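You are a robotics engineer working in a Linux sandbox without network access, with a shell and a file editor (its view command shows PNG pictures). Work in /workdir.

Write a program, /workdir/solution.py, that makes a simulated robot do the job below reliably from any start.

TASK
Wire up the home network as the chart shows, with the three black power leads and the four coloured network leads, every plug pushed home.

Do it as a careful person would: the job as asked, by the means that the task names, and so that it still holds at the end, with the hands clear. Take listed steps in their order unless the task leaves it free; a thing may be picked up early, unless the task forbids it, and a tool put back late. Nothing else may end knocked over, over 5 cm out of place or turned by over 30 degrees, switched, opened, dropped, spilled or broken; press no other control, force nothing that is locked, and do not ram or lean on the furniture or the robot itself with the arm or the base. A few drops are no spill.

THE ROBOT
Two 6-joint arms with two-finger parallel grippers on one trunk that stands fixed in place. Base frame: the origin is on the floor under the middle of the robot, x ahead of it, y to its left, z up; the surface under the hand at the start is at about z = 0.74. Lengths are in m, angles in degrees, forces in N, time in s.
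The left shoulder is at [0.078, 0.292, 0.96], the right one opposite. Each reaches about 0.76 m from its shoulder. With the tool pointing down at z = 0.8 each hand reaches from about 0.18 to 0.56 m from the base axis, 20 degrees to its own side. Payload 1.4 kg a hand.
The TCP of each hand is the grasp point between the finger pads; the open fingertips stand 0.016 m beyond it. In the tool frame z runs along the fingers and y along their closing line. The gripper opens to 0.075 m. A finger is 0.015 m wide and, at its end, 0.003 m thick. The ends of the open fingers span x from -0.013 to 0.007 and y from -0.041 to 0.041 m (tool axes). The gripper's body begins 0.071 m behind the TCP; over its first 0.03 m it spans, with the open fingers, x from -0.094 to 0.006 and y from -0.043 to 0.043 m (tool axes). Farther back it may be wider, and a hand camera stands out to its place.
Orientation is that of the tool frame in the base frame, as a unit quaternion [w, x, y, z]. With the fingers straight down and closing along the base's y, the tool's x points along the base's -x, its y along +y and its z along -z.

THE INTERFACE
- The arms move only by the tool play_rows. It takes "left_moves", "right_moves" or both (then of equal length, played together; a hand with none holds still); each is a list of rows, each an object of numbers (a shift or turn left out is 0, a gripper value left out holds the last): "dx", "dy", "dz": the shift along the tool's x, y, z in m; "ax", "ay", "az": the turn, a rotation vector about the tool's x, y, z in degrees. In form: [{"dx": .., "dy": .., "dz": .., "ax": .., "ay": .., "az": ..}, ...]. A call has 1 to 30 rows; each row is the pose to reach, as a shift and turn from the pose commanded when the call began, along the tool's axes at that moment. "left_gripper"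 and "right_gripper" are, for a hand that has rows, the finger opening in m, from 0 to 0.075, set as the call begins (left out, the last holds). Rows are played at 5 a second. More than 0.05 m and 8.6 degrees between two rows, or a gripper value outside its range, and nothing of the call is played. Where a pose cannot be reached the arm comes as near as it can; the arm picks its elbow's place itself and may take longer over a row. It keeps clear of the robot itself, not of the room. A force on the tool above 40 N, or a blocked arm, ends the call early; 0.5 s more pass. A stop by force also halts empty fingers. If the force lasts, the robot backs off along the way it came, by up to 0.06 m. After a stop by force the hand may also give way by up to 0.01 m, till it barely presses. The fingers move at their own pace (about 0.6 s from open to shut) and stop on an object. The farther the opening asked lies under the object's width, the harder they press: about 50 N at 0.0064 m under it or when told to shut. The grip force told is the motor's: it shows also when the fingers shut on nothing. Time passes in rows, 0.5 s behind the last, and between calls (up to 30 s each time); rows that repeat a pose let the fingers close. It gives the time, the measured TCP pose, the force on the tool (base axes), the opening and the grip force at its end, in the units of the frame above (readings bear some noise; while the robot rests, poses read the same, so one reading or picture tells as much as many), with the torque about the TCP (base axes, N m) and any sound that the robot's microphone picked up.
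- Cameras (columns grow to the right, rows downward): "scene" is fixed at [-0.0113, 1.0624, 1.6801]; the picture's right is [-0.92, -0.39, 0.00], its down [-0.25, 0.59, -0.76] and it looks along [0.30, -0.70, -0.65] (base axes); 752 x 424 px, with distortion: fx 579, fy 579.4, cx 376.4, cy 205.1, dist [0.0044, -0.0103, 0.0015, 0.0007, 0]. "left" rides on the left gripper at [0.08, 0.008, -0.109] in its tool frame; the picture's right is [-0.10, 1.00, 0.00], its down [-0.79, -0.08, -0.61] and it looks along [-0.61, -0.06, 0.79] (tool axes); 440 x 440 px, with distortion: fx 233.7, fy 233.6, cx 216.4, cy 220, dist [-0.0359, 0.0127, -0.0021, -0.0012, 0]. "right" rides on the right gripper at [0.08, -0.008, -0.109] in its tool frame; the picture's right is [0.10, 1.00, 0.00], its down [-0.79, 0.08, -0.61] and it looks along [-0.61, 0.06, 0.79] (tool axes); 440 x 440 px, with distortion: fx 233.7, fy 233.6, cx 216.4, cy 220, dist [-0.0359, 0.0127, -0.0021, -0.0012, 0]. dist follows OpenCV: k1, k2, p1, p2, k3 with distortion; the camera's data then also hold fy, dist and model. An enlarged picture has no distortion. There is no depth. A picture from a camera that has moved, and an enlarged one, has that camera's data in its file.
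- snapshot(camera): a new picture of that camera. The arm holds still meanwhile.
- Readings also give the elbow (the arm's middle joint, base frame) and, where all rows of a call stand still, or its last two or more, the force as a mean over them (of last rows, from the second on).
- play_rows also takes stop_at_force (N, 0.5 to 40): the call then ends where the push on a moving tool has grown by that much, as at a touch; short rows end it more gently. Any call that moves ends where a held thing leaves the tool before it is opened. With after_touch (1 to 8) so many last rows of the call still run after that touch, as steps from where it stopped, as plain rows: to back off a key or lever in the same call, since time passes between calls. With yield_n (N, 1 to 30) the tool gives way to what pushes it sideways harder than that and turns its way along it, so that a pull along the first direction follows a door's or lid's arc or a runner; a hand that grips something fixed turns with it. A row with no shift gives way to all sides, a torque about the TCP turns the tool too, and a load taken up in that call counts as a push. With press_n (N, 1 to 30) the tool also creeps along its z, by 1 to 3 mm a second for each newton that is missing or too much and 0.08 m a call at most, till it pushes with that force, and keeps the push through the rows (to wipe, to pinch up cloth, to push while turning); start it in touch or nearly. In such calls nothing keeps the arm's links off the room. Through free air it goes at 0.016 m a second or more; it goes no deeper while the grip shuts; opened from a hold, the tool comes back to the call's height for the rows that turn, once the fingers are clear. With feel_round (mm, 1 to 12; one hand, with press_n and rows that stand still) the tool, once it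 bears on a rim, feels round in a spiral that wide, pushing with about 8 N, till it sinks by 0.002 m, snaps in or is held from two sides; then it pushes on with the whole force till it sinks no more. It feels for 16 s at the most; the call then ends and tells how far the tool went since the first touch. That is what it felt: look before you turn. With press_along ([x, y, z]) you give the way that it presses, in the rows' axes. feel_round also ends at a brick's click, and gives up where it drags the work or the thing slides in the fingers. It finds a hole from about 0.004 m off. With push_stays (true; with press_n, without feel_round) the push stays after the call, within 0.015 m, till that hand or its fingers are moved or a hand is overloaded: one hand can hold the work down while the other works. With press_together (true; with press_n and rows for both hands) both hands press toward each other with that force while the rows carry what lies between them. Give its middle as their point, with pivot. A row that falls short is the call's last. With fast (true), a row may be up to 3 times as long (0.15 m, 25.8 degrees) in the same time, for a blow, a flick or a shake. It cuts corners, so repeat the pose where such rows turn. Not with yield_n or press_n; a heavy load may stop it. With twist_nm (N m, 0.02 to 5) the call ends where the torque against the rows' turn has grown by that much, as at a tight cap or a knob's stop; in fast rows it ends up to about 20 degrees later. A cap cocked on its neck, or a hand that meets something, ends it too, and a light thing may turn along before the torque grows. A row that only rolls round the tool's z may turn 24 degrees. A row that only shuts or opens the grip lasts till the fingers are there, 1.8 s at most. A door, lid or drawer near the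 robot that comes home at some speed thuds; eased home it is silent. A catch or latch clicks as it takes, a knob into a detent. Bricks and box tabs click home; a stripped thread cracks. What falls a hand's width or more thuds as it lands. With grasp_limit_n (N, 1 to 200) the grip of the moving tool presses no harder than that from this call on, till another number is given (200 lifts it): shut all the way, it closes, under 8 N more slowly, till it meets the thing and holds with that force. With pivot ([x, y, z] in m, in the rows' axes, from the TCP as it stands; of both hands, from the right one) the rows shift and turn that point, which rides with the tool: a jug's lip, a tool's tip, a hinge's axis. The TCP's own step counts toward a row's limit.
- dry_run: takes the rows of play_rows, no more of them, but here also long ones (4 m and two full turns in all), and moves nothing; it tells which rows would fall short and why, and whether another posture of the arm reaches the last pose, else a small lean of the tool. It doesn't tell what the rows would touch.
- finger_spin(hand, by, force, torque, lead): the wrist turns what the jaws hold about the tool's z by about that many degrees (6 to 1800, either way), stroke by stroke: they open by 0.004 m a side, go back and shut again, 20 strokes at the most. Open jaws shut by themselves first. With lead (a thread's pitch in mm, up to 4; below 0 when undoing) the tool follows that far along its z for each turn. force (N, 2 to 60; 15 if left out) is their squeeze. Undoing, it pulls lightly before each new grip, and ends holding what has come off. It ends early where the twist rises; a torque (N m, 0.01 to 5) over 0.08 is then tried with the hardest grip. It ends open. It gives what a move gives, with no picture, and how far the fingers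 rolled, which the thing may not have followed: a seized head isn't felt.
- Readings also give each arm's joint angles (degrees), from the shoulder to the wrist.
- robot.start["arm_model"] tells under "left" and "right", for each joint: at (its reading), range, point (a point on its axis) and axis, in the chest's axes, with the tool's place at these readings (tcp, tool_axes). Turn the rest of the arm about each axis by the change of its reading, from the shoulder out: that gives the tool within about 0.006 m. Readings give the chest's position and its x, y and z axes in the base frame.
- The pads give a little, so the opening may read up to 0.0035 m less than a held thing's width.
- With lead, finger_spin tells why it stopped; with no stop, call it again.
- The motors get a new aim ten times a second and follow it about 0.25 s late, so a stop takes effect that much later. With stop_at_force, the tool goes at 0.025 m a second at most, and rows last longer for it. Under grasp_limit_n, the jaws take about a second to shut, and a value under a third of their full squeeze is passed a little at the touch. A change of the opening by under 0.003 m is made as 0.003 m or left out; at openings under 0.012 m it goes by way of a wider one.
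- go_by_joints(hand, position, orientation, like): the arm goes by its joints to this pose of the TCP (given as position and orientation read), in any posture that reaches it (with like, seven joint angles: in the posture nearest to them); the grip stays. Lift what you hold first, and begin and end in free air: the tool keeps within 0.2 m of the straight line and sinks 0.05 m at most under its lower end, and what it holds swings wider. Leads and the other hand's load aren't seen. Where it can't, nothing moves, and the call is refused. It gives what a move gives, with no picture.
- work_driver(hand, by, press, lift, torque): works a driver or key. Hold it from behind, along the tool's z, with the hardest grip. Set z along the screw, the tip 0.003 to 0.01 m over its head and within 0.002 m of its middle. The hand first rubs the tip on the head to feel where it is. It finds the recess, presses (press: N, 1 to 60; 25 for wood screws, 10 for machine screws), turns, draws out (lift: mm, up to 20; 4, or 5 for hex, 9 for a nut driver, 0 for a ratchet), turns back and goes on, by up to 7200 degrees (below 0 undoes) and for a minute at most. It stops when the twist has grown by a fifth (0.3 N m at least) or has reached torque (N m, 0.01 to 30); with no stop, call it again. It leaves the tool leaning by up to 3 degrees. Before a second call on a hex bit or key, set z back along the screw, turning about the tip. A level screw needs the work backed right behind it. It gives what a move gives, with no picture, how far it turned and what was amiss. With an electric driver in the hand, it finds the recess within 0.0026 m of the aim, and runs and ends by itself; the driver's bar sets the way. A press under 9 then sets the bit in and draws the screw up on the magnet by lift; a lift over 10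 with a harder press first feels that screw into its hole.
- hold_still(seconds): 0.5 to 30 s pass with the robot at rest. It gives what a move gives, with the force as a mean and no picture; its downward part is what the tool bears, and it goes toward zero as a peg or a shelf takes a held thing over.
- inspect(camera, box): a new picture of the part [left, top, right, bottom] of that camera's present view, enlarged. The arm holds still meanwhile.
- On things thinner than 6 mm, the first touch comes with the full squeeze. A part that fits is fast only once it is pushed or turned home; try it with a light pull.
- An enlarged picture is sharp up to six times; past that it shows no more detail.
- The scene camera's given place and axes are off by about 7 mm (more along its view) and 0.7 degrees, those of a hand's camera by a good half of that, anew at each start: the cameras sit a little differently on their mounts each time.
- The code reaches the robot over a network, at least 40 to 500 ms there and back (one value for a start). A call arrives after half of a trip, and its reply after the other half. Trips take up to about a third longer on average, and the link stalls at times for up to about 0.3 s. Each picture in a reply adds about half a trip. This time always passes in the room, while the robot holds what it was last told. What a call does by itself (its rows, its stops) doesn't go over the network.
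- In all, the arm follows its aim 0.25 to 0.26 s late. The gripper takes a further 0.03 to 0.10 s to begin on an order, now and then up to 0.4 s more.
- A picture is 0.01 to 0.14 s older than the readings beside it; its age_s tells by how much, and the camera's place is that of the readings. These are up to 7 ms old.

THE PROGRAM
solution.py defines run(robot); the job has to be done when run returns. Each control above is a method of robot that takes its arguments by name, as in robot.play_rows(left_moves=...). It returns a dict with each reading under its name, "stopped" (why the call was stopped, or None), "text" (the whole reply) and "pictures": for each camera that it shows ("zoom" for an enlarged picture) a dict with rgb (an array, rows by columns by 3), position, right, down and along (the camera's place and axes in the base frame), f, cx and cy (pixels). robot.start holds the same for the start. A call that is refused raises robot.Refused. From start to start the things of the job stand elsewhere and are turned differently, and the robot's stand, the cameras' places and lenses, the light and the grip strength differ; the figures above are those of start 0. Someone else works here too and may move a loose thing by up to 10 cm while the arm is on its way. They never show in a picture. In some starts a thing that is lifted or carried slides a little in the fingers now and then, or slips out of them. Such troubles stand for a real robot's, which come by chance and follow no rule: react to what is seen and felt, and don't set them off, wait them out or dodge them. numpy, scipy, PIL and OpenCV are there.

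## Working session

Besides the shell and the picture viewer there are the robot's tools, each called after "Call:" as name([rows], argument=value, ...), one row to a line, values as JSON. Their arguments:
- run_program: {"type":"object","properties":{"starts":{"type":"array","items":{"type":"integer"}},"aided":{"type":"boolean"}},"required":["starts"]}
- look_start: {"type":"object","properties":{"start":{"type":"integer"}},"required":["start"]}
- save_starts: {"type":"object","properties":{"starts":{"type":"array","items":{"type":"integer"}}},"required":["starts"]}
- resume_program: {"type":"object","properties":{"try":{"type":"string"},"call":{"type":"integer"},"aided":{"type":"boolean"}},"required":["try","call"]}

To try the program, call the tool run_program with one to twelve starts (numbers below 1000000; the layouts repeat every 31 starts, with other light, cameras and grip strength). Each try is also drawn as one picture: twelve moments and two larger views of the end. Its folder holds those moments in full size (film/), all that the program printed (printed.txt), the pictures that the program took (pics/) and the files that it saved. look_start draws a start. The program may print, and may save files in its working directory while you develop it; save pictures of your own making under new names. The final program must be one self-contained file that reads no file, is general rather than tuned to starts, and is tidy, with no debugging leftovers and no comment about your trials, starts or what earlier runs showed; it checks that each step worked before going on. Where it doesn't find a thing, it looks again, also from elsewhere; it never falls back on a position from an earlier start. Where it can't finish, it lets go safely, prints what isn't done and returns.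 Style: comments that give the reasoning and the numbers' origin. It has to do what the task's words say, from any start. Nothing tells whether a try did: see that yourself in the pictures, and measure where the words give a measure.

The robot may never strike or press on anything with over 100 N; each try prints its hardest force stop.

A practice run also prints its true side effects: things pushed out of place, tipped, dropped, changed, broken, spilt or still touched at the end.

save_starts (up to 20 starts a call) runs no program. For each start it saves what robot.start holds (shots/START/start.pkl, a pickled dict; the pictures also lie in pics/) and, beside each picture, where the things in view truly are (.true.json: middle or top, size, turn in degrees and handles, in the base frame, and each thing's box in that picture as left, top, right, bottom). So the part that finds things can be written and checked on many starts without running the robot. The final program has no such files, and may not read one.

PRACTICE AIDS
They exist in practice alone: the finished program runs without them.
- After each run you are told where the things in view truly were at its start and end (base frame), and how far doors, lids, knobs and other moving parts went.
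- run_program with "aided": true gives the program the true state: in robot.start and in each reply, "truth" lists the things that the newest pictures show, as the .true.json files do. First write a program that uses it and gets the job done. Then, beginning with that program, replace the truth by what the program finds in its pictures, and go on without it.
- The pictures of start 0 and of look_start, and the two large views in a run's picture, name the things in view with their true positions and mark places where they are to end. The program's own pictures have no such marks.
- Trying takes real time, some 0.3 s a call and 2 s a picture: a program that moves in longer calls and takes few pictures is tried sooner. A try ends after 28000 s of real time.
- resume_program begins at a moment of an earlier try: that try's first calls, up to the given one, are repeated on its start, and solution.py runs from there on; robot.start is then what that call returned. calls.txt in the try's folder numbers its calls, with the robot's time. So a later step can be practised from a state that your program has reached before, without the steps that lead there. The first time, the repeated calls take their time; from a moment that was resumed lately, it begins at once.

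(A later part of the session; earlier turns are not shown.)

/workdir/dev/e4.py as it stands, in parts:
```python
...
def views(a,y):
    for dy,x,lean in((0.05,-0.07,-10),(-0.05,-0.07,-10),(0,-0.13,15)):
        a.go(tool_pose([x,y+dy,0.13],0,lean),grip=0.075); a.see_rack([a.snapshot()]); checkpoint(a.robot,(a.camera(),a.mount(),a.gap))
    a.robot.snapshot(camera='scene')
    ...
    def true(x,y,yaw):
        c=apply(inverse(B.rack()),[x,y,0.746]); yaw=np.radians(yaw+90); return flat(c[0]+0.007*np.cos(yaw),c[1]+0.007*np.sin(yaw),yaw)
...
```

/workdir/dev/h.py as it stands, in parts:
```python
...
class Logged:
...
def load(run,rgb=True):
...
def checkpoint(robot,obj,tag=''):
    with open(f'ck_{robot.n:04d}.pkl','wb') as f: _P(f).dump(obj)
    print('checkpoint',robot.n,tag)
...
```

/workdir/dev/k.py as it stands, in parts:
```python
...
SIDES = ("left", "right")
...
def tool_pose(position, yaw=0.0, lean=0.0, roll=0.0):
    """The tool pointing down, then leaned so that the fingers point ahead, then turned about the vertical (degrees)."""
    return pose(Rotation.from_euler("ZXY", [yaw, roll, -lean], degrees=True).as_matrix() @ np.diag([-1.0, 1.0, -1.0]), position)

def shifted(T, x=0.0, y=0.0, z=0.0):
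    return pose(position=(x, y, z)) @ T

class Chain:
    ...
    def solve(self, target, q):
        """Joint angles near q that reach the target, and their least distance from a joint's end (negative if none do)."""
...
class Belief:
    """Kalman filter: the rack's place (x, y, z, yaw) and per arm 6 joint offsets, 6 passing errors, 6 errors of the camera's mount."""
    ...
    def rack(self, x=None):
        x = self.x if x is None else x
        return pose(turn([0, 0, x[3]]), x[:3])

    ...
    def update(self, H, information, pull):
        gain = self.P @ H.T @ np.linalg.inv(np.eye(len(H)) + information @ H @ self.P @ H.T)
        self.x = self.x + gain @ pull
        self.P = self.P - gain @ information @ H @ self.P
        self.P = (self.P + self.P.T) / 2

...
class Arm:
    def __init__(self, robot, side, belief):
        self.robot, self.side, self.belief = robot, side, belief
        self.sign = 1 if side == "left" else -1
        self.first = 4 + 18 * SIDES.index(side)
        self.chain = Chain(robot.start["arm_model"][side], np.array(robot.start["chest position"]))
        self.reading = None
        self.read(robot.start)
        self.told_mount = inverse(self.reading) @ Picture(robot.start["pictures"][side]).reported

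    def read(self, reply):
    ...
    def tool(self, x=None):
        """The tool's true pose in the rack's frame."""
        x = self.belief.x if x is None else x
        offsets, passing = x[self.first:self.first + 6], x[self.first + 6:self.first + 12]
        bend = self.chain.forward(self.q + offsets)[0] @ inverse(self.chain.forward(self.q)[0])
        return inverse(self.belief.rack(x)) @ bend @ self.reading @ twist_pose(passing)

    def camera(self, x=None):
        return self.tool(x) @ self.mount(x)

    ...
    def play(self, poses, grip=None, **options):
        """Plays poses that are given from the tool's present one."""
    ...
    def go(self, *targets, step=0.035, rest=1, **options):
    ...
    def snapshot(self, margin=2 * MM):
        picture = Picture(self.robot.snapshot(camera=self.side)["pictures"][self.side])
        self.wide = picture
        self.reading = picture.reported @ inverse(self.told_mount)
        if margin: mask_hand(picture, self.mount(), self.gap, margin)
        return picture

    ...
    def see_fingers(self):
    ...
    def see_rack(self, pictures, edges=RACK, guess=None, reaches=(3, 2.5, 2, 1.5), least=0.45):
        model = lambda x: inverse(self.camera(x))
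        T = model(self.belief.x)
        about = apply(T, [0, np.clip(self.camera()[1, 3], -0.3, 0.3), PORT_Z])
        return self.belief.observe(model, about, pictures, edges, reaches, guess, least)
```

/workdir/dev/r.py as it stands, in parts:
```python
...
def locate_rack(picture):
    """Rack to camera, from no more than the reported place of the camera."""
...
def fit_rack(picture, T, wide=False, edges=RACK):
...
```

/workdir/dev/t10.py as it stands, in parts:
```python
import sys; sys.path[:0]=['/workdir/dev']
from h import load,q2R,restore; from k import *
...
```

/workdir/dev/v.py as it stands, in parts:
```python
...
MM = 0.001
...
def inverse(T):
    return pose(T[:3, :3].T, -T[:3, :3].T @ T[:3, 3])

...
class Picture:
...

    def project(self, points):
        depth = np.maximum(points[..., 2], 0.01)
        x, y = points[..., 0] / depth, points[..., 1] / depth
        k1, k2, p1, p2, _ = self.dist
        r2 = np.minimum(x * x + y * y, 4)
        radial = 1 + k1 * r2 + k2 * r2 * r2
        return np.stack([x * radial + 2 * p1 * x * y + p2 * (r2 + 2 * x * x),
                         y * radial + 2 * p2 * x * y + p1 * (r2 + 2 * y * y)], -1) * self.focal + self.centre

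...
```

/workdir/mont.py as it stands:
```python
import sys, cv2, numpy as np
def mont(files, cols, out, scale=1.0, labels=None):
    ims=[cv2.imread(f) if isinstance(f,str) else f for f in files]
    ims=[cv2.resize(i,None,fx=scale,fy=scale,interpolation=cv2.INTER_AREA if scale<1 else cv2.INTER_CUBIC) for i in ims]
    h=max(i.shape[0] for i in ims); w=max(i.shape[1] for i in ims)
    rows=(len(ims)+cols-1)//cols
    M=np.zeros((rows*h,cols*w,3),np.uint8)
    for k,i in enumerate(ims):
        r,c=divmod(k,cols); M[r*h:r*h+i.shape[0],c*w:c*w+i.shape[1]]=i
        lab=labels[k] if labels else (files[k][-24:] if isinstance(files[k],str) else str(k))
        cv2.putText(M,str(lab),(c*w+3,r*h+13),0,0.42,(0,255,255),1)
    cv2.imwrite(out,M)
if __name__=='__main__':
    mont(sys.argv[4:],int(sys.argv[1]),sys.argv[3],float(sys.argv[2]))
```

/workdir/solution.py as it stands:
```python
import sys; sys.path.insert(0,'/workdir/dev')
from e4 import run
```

```bash
cd /workdir; R=runs/014_start5; python3 mont.py 3 1.3 tmp/a.png $R/pics/{136,138,140,178,180,182}_left.png $R/pics/{312,314,316}_right.png;  python3 mont.py 2 1.2 tmp/b.png $R/pics/*_scene.png; python3 mont.py 4 1 tmp/c.png $R/dbg_{119,131,163,167,230,236,240,254}.png
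```

```text
(no output)
```

View /workdir/tmp/a.png

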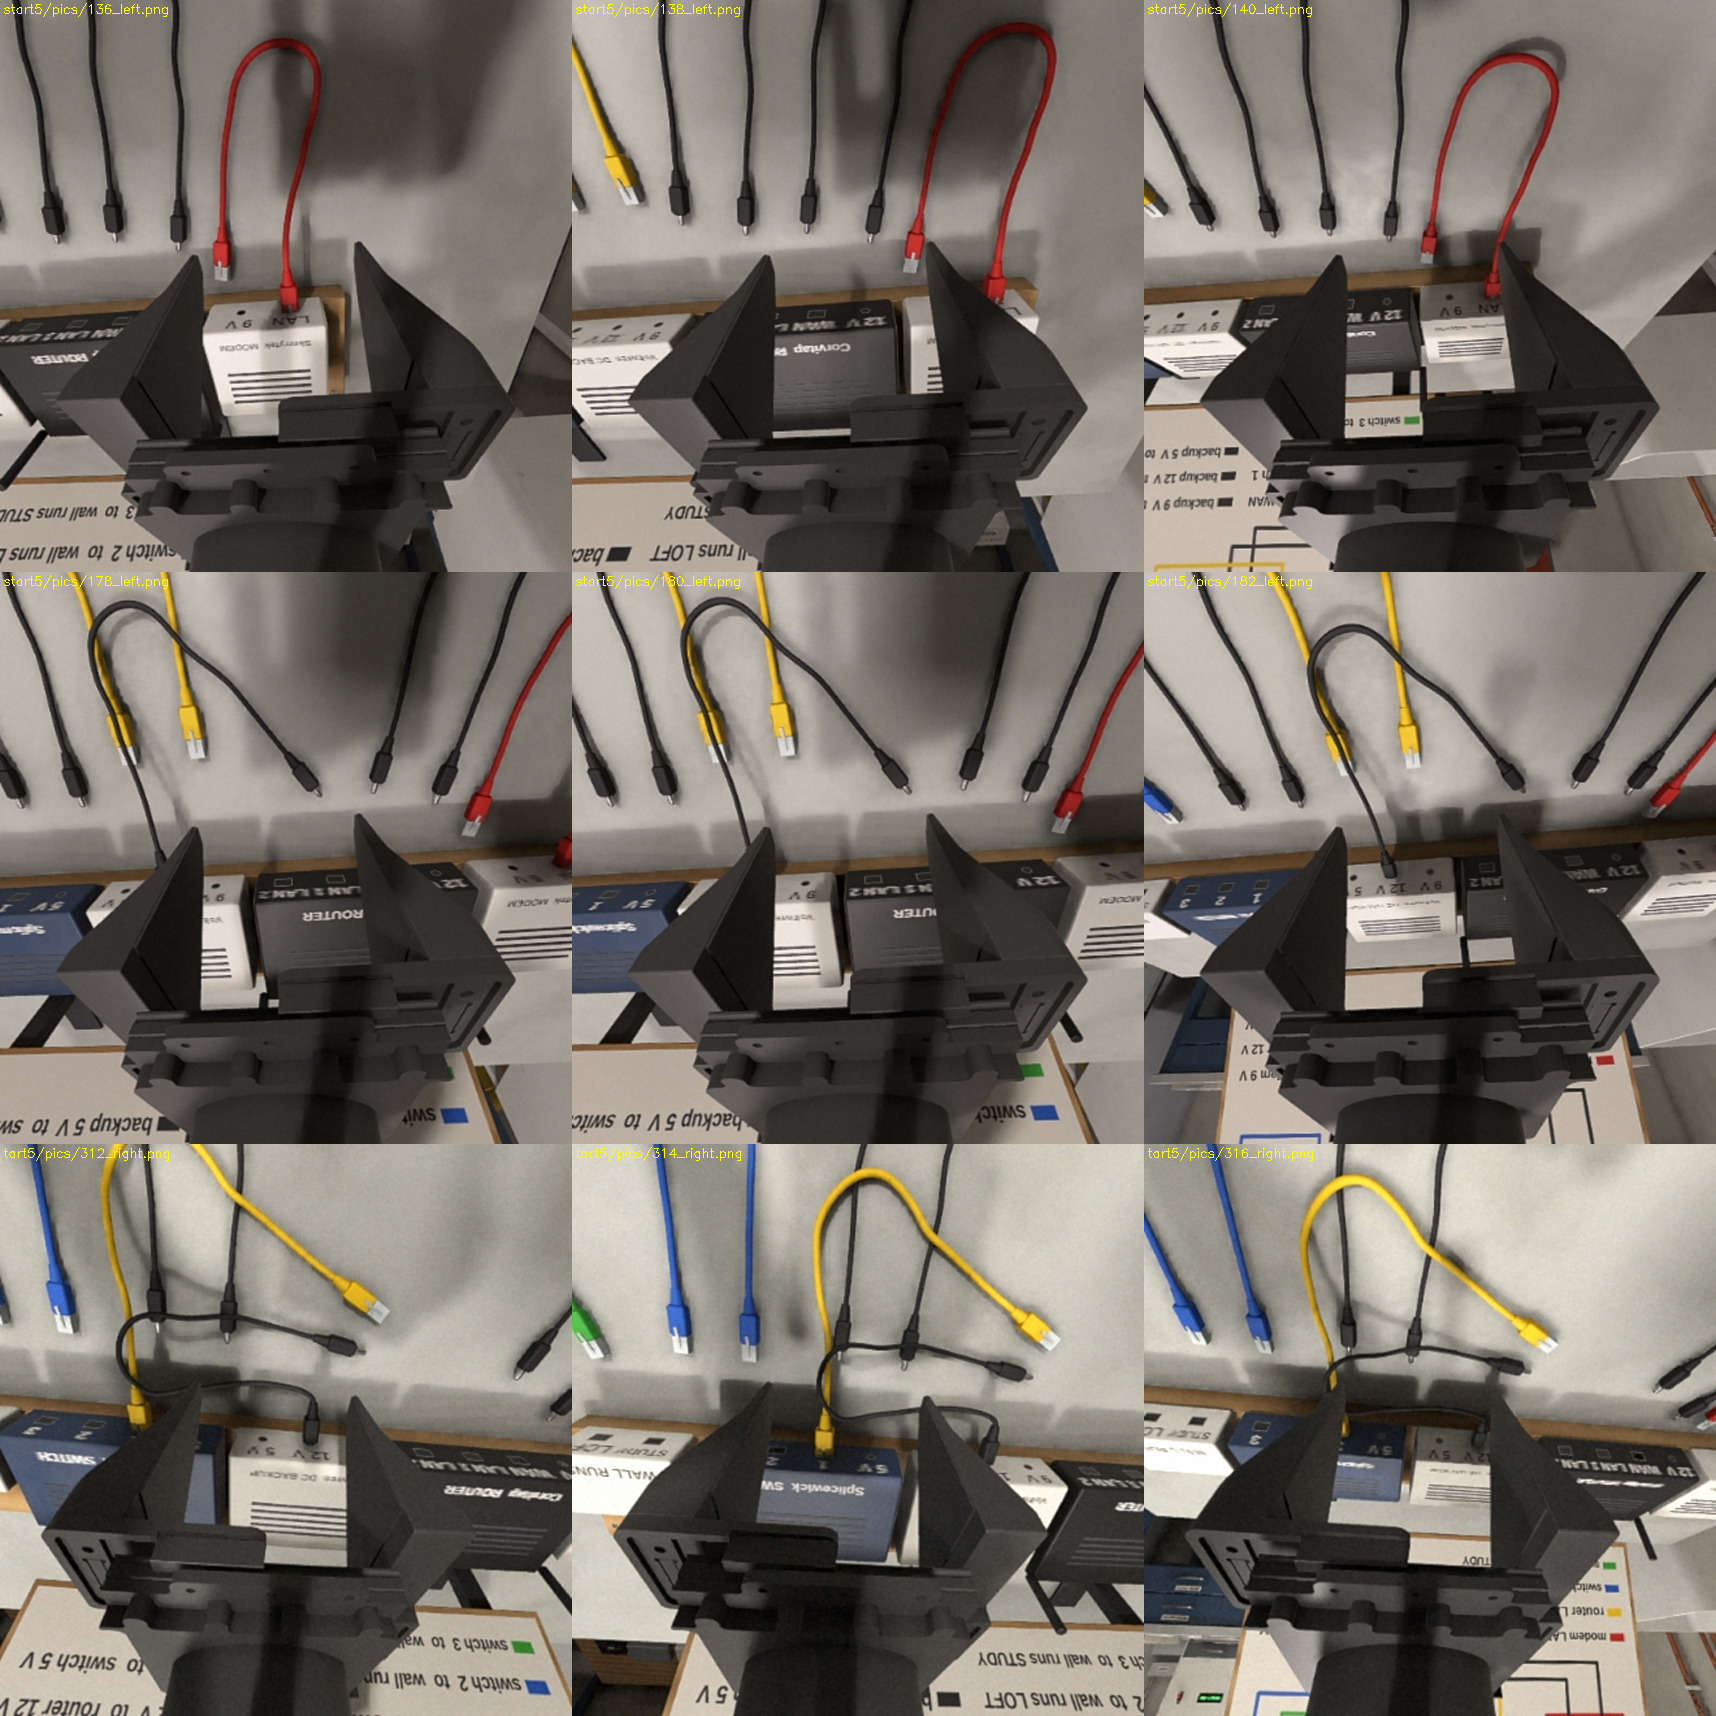

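View /workdir/tmp/b.png

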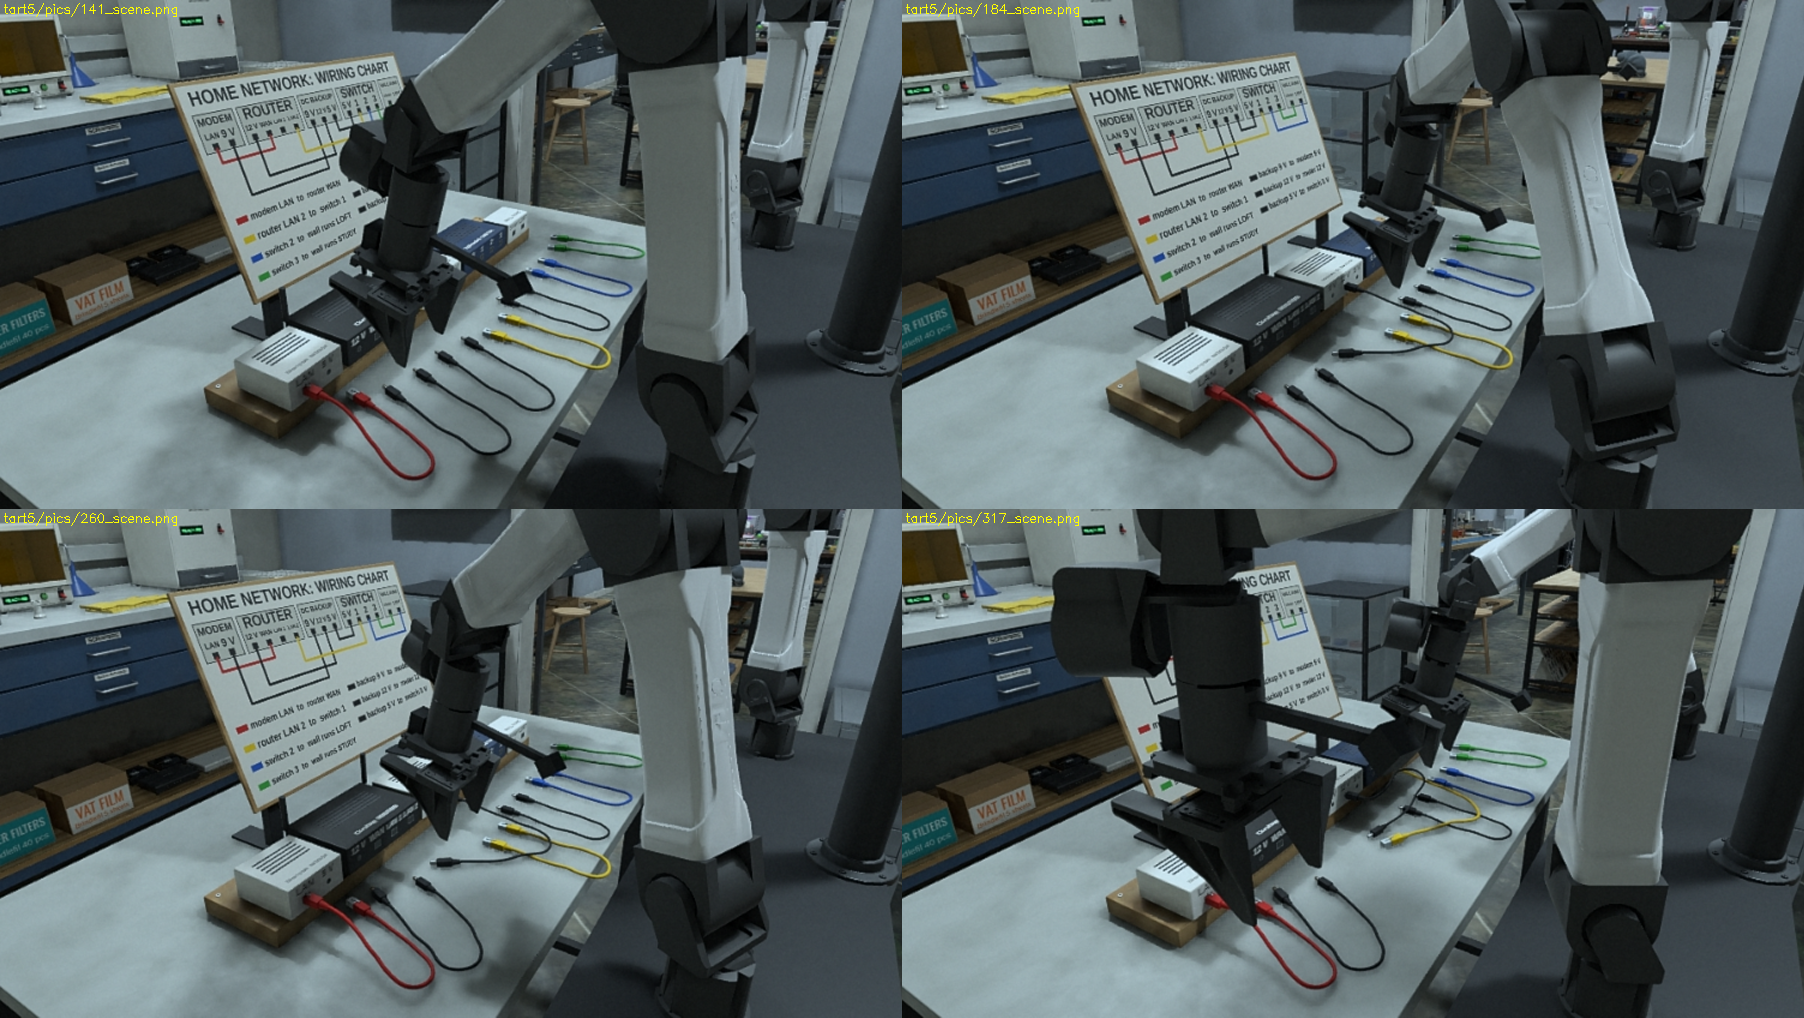

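View /workdir/tmp/c.png

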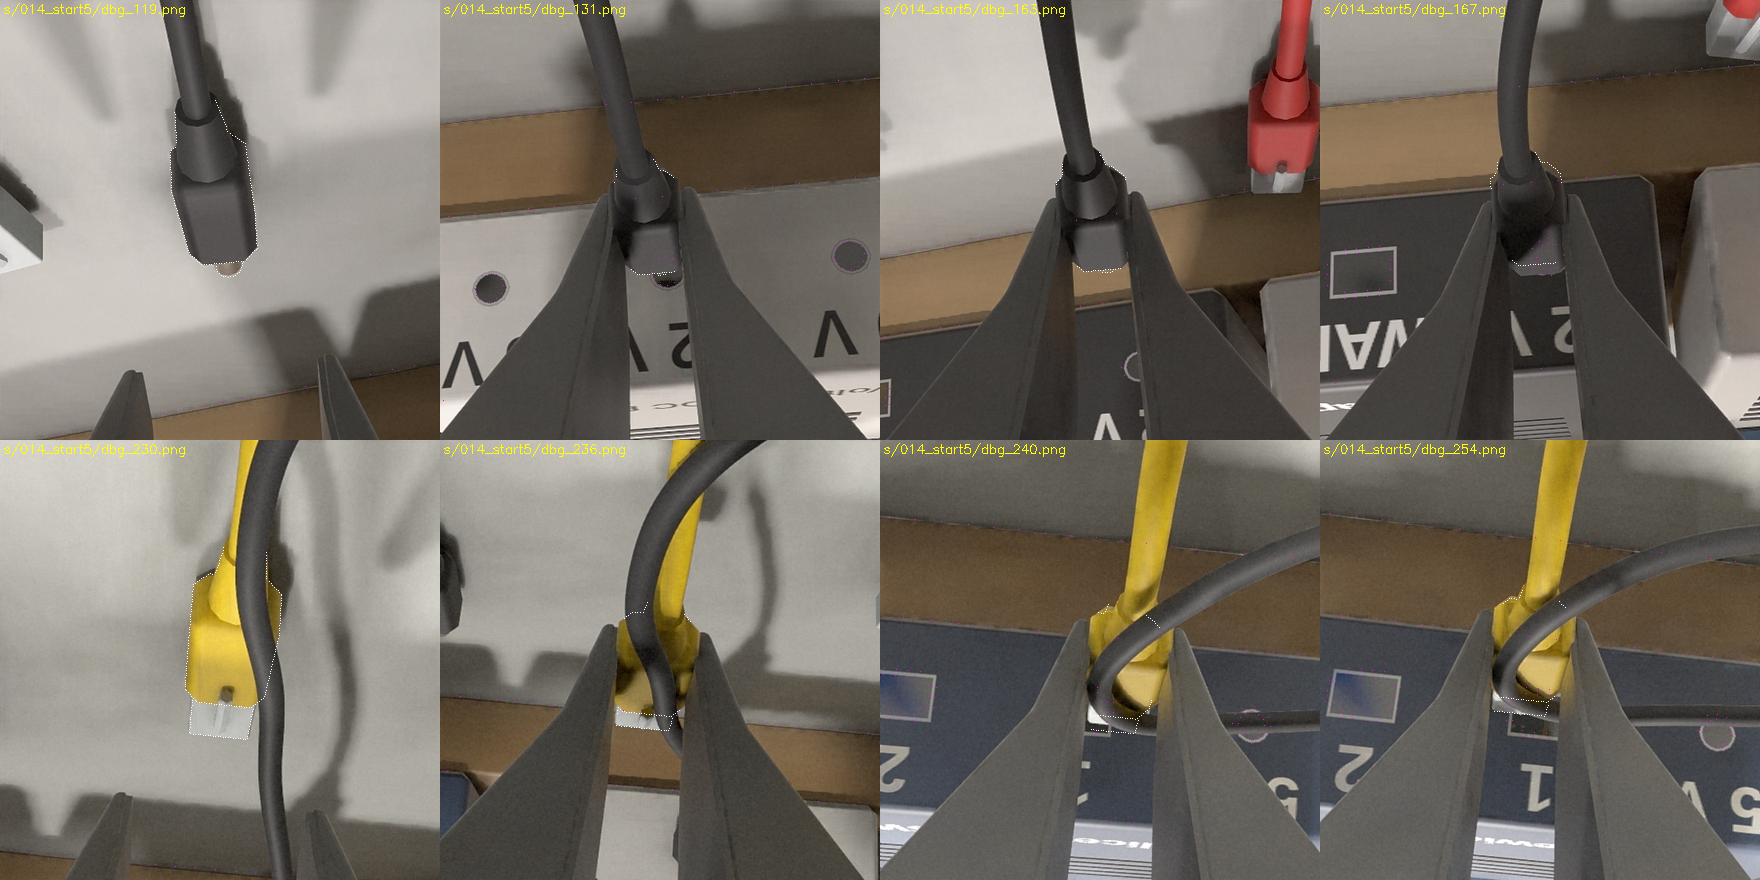

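```bash
cd /workdir
cat > dev/t11.py <<'E'
import sys; sys.path[:0]=['/workdir/dev']
import pickle,json,glob; from k import *
np.set_printoptions(suppress=True,linewidth=170,precision=2)
s=pickle.load(open('shots/5/start.pkl','rb')); c=Chain(s['arm_model']['left'],np.array(s['chest position']))
def span(x,z,yaw,lean):
    ok=[y for y in np.arange(-0.3,0.6,0.02) if c.solve(tool_pose([x,y,z],yaw,lean),c.at)[1]>0.03]
    return f'{min(ok):.2f}..{max(ok):.2f}' if ok else '-'
for name,X,Z,yaw,lean in(('insert',-0.02,0.058,0,35),('pick',-0.04,0.019,0,35),('pick far',-0.2,0.019,0,35),('pick+45',-0.07,0.019,45,35),('pick-45',-0.07,0.019,-45,35),('pick+90',-0.07,0.019,90,35),('pick-90',-0.07,0.019,-90,35),('pick+135',-0.07,0.019,135,35),('pick-135',-0.07,0.019,-135,35),('pick0 down',-0.05,0.019,0,0),
   ('view',-0.14,0.165,0,10),('view',-0.14,0.14,0,0),('view',-0.17,0.2,0,10),('view',-0.17,0.15,0,25),('view',-0.19,0.14,0,0),('view',-0.19,0.14,0,-10)):
    print(name,X,Z,lean,[span(x+X,0.74+Z,yaw,lean) for x in(0.45,0.51,0.58)])
for k in range(31):
    T=json.load(open(f'shots/{k}/pics/000_scene.true.json'))['things']
    print(k,' '.join(f"{t['name'][0]}{t['centre'][0]*1e3:.0f},{t['centre'][1]*1e3:.0f}/{t['yaw']+90:.0f}"+('' if t['centre'][2]<0.7465 and t['tilt']==90 else f"[z{t['centre'][2]*1e3-740:.0f} t{t['tilt']}]") for t in T if 'plug' in t['name']))
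E
python3 dev/t11.py
```

```text
insert -0.02 0.058 35 ['-0.16..0.58', '-0.12..0.58', '-0.04..0.58']
pick -0.04 0.019 35 ['-0.16..0.58', '-0.14..0.58', '-0.08..0.58']
pick far -0.2 0.019 35 ['-0.22..0.58', '-0.20..0.58', '-0.18..0.58']
pick+45 -0.07 0.019 35 ['-0.10..0.58', '-0.06..0.58', '0.00..0.58']
pick-45 -0.07 0.019 35 ['-0.24..0.58', '-0.20..0.58', '-0.14..0.58']
pick+90 -0.07 0.019 35 ['0.24..0.58', '0.22..0.58', '0.18..0.58']
pick-90 -0.07 0.019 35 ['-0.22..0.36', '-0.18..0.38', '-0.08..0.42']
pick+135 -0.07 0.019 35 ['0.50..0.58', '0.54..0.58', '-']
pick-135 -0.07 0.019 35 ['-0.12..0.10', '-0.04..0.06', '-']
pick0 down -0.05 0.019 0 ['-0.06..0.58', '0.02..0.58', '0.16..0.44']
view -0.14 0.165 10 ['-0.12..0.58', '-0.08..0.58', '-0.02..0.58']
view -0.14 0.14 0 ['-0.10..0.58', '-0.06..0.58', '0.04..0.56']
view -0.17 0.2 10 ['-0.10..0.58', '-0.08..0.58', '-0.02..0.58']
view -0.17 0.15 25 ['-0.18..0.58', '-0.14..0.58', '-0.10..0.58']
view -0.19 0.14 0 ['-0.14..0.58', '-0.10..0.58', '-0.02..0.58']
view -0.19 0.14 -10 ['-0.10..0.58', '-0.04..0.58', '0.04..0.56']
0 n430,478/-20 n412,427/-20 p391,317/-13 p379,264/-13 p400,219/15 p416,168/15 n375,124/-18[z6 t88] n358,71/-18 p415,67/-11 p405,13/-11
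1 n395,428/31 n425,383/30 p414,281/-4 p405,229/-10 p465,203/-9 p457,150/-9 n405,186/-1[z6 t88] n400,132/-2 p439,13/-23 p418,-37/-23
2 n430,414/29 n458,368/29 p468,269/-6 p457,217/-11 p466,127/-8 p459,73/-8 n377,130/18 n393,78/18 p435,-28/36 p467,-72/36
3 n426,305/1 n428,251/2 p502,246/-6 p497,192/-6 p469,146/12 p487,91/17[z6 t87] n495,43/-32[z6 t91] n468,-4/-31 p509,-67/-22 p489,-116/-22
4 n433,373/6 n439,320/6 p459,256/7 p465,202/7 p495,168/6 p501,114/6 n443,46/25 n468,6/27[z6 t88] p481,-66/-16 p440,-127/-17
5 n426,309/4 n430,256/3 p443,203/-14 p430,150/-14 p426,99/-15 p413,46/-15 n389,10/1 n389,-44/1 p423,-96/-3 p420,-150/-3
6 n488,324/-52[z10 t77] n506,275/102[z8 t92] p491,228/-48[z7 t85] p447,194/-48[z6 t87] p453,119/35 p485,75/35 n503,16/-16 n488,-35/-16 p408,-14/5[z6 t86] p411,-68/1
7 n438,458/5 n442,405/5 p508,396/7 p506,345/5 p502,265/-35 p470,222/-38 n456,161/20 n474,110/20 p471,54/17 p488,2/18
8 n480,315/3 n479,254/2 p465,197/-6 p465,153/-8 p512,118/-16 p496,66/-16 n477,12/8 n485,-42/9 p438,-100/-27[z6 t86] p426,-140/-22
9 n452,336/18 n468,289/17 p509,207/-1 p505,153/-8 p501,107/19 p517,55/16 n458,-33/186 n441,-75/145[z8 t96] p500,-132/10 p509,-186/10
10 n395,348/7 n399,292/6[z6 t89] p451,254/-19 p433,202/-19 p460,129/2 p454,74/7 n398,85/4[z6 t88] n402,31/5 p408,-22/26 p432,-70/26
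11 n474,344/-31 n446,298/-31 p438,216/17 p455,165/18 p422,118/-15[z6 t88] p413,64/-13 n415,2/14 n418,-54/11 p454,-116/-4 p447,-167/-11
12 n395,322/-20 n377,271/-20 p404,144/-17 p388,93/-17[z6 t89] p454,99/12 p465,46/12 n459,-14/7 n460,-66/6 p426,-118/-18 p422,-167/-18
13 n469,420/3 n472,366/3 p418,271/31 p447,224/31 p426,160/22 p446,110/20 n444,51/-6[z6 t89] n435,12/0 p440,-21/-6 p434,-74/-6
14 n487,378/17 n502,326/17 p499,274/8 p506,220/8 p489,173/8 p497,119/8 n466,50/4 n470,-3/4 p494,-50/16 p509,-102/16
15 n405,435/-6 n399,381/-6 p462,309/-28 p437,261/-28 p456,223/-13 p444,171/-13 n431,108/-29 n405,61/-29 p396,8/-2 p388,-43/-5
16 n439,357/16 n454,305/17 p424,253/5 p429,199/5 p467,147/0 p467,93/0 n458,41/2 n459,-13/2 p424,-65/30 p450,-112/30
17 n450,333/30 n478,287/30 p503,219/7 p510,165/7 p519,100/-10 p509,47/-10 n459,3/21 n478,-47/21 p500,-98/12 p512,-150/12
18 n422,273/5 n428,219/5 p425,158/-6 p419,105/-6 p458,44/0 p458,-11/0 n399,33/3[z6 t88] n400,-21/3 p353,-66/20 p372,-117/20
19 n490,401/-19 n473,350/-19 p480,275/22 p500,225/22 p497,181/12 p507,127/6 n479,75/12 n491,22/10 p426,-17/20 p445,-68/20
20 n413,349/30 n439,300/29[z6 t88] p512,260/-9 p503,207/-9 p510,147/5 p515,93/5 n481,47/7 n488,-6/7 p458,-46/8 p481,-100/7
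21 n399,479/27 n424,431/27 p421,352/25 p444,303/25 p468,240/1 p469,185/1 n393,177/-10 n383,124/-10 p406,70/22 p425,20/22
22 n450,423/11 n460,370/11 p405,293/27 p439,251/26 p446,213/2[z6 t88] p445,158/-2 n453,109/-15 n440,56/-15 p415,9/23 p436,-41/23
23 n481,423/-1 n480,369/-1 p449,294/7 p455,240/7 p509,261/7 p515,207/7 n504,119/-1 n503,65/-1 p489,-17/0 p489,-71/0
24 n438,307/18 n455,269/20[z6 t88] p483,180/-24 p455,135/-26 p511,126/-1 p509,72/-2 n456,11/-21 n436,-39/-21 p494,-93/-25 p471,-142/-25
25 n406,345/-10 n396,292/-10 p352,220/15 p366,168/15 p400,52/17 p415,0/17 n350,5/31[z6 t87] n381,-56/26 p358,-119/-23[z6 t87] p336,-167/-23
26 n353,242/2[z6 t88] n356,188/2 p446,254/-27 p421,206/-27 p410,166/13 p422,113/13 n433,34/0 n433,-20/0 p411,-50/2 p413,-104/2
27 n335,375/33 n363,337/37[z6 t87] p373,262/-14 p366,222/-8 p408,144/7 p415,90/7 n347,54/20 n365,3/20 p395,-48/12 p406,-101/12
28 n440,332/16 n455,280/16 p480,213/-2 p464,166/-7 p505,106/-11 p495,57/-16 n482,3/-22 n462,-47/-22 p518,-62/-8 p511,-116/-8
29 n411,252/16[z6 t88] n430,201/16[z6 t87] p502,207/-9 p494,153/-9 p504,98/-22 p484,48/-22 n484,-18/-37 n452,-62/-37 p390,-71/35 p421,-116/35
30 n482,423/-21 n463,372/-21 p433,259/-11 p423,206/-11 p465,167/-17 p450,115/-17 n445,56/5 n452,3/5 p357,37/13 p370,-16/13
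```

```bash
cd /workdir
python3 - <<'E'
s=open('dev/v.py').read()
s=s.replace('''    def project(self, points):''','''    def __getstate__(self):  #DEV
        return {k: (v.astype(np.uint8) if k == "free" else v) for k, v in self.__dict__.items() if k not in ("smooth", "log", "shares", "blind")}  #DEV
    def __setstate__(self, state):  #DEV
        self.__dict__.update(state); self.free = self.free.astype(np.float32)  #DEV
        self.smooth = cv2.GaussianBlur(self.rgb.astype(np.float32) + 12, (0, 0), 0.7); self.log = np.log(self.smooth)  #DEV

    def project(self, points):''',1)
open('dev/v.py','w').write(s)
E
cat > dev/e5.py <<'E'
from h import Logged, checkpoint
from k import *
import k as K
np.set_printoptions(suppress=True,linewidth=170)
def base(a,*args): return inverse(a.belief.rack())@tool_pose(*args)
def run(robot):
    robot=Logged(robot); B=Belief(); arms=[Arm(robot,s,B) for s in SIDES]; K.DEBUG=False; ok=[]; views=[]
    for a in arms:
        a.go(shifted(a.tool(),z=max(0,0.98-a.reading[2,3])),base(a,[0.27,0.43*a.sign,0.98]))
    for a in arms:
        s=a.sign
        a.go(base(a,[0.33,0.2*s,0.97],0,25))
        p=a.snapshot(6*MM); T,sc=locate_rack(p); T=fit_rack(p,T)[0]
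        ok.append(a.see_rack([p],guess=T))
        a.go(tool_pose([-0.17,0.33*s,0.10]))
        for gap in (0.075,0.045,0.02):
            a.play([np.eye(4)]*3,grip=gap); ok.append(a.see_fingers())
        for y,(x,z,yaw,lean) in zip(np.linspace(0.27*s,-B.x[1],5),((-0.12,0.09,0,35),(-0.08,0.07,-20,35),(-0.10,0.10,20,20),(-0.06,0.07,0,35),(-0.10,0.07,0,35))):
            a.go(tool_pose([x,y,z],yaw*s,lean)); p=a.snapshot()
            ok.append(a.see_rack([p],guess=fit_rack(p,inverse(a.camera()),True)[0]))
        ys=np.linspace(0.01*s-B.x[1],0.36*s,int(abs(0.36*s+B.x[1])/0.08)+2)
        for i,y in enumerate(ys):
            a.go(tool_pose([-0.15,y,0.16],0,12) if i%2==0 else tool_pose([-0.24,y,0.2],0,-2),grip=0.075)
            p=a.snapshot(); ok.append(a.see_rack([p])); p.camera=a.camera(); views.append(p)
        a.go(base(a,[0.27,0.43*a.sign,0.98])); ok.append(2)
    checkpoint(robot,(B,arms,views)); print(''.join(str(int(o)) for o in ok),np.round(B.x[:4],3))
E
sed -i 's/e4/e5/' solution.py; cd dev; python3 -c "import e5"
```

```text
(no output)
```

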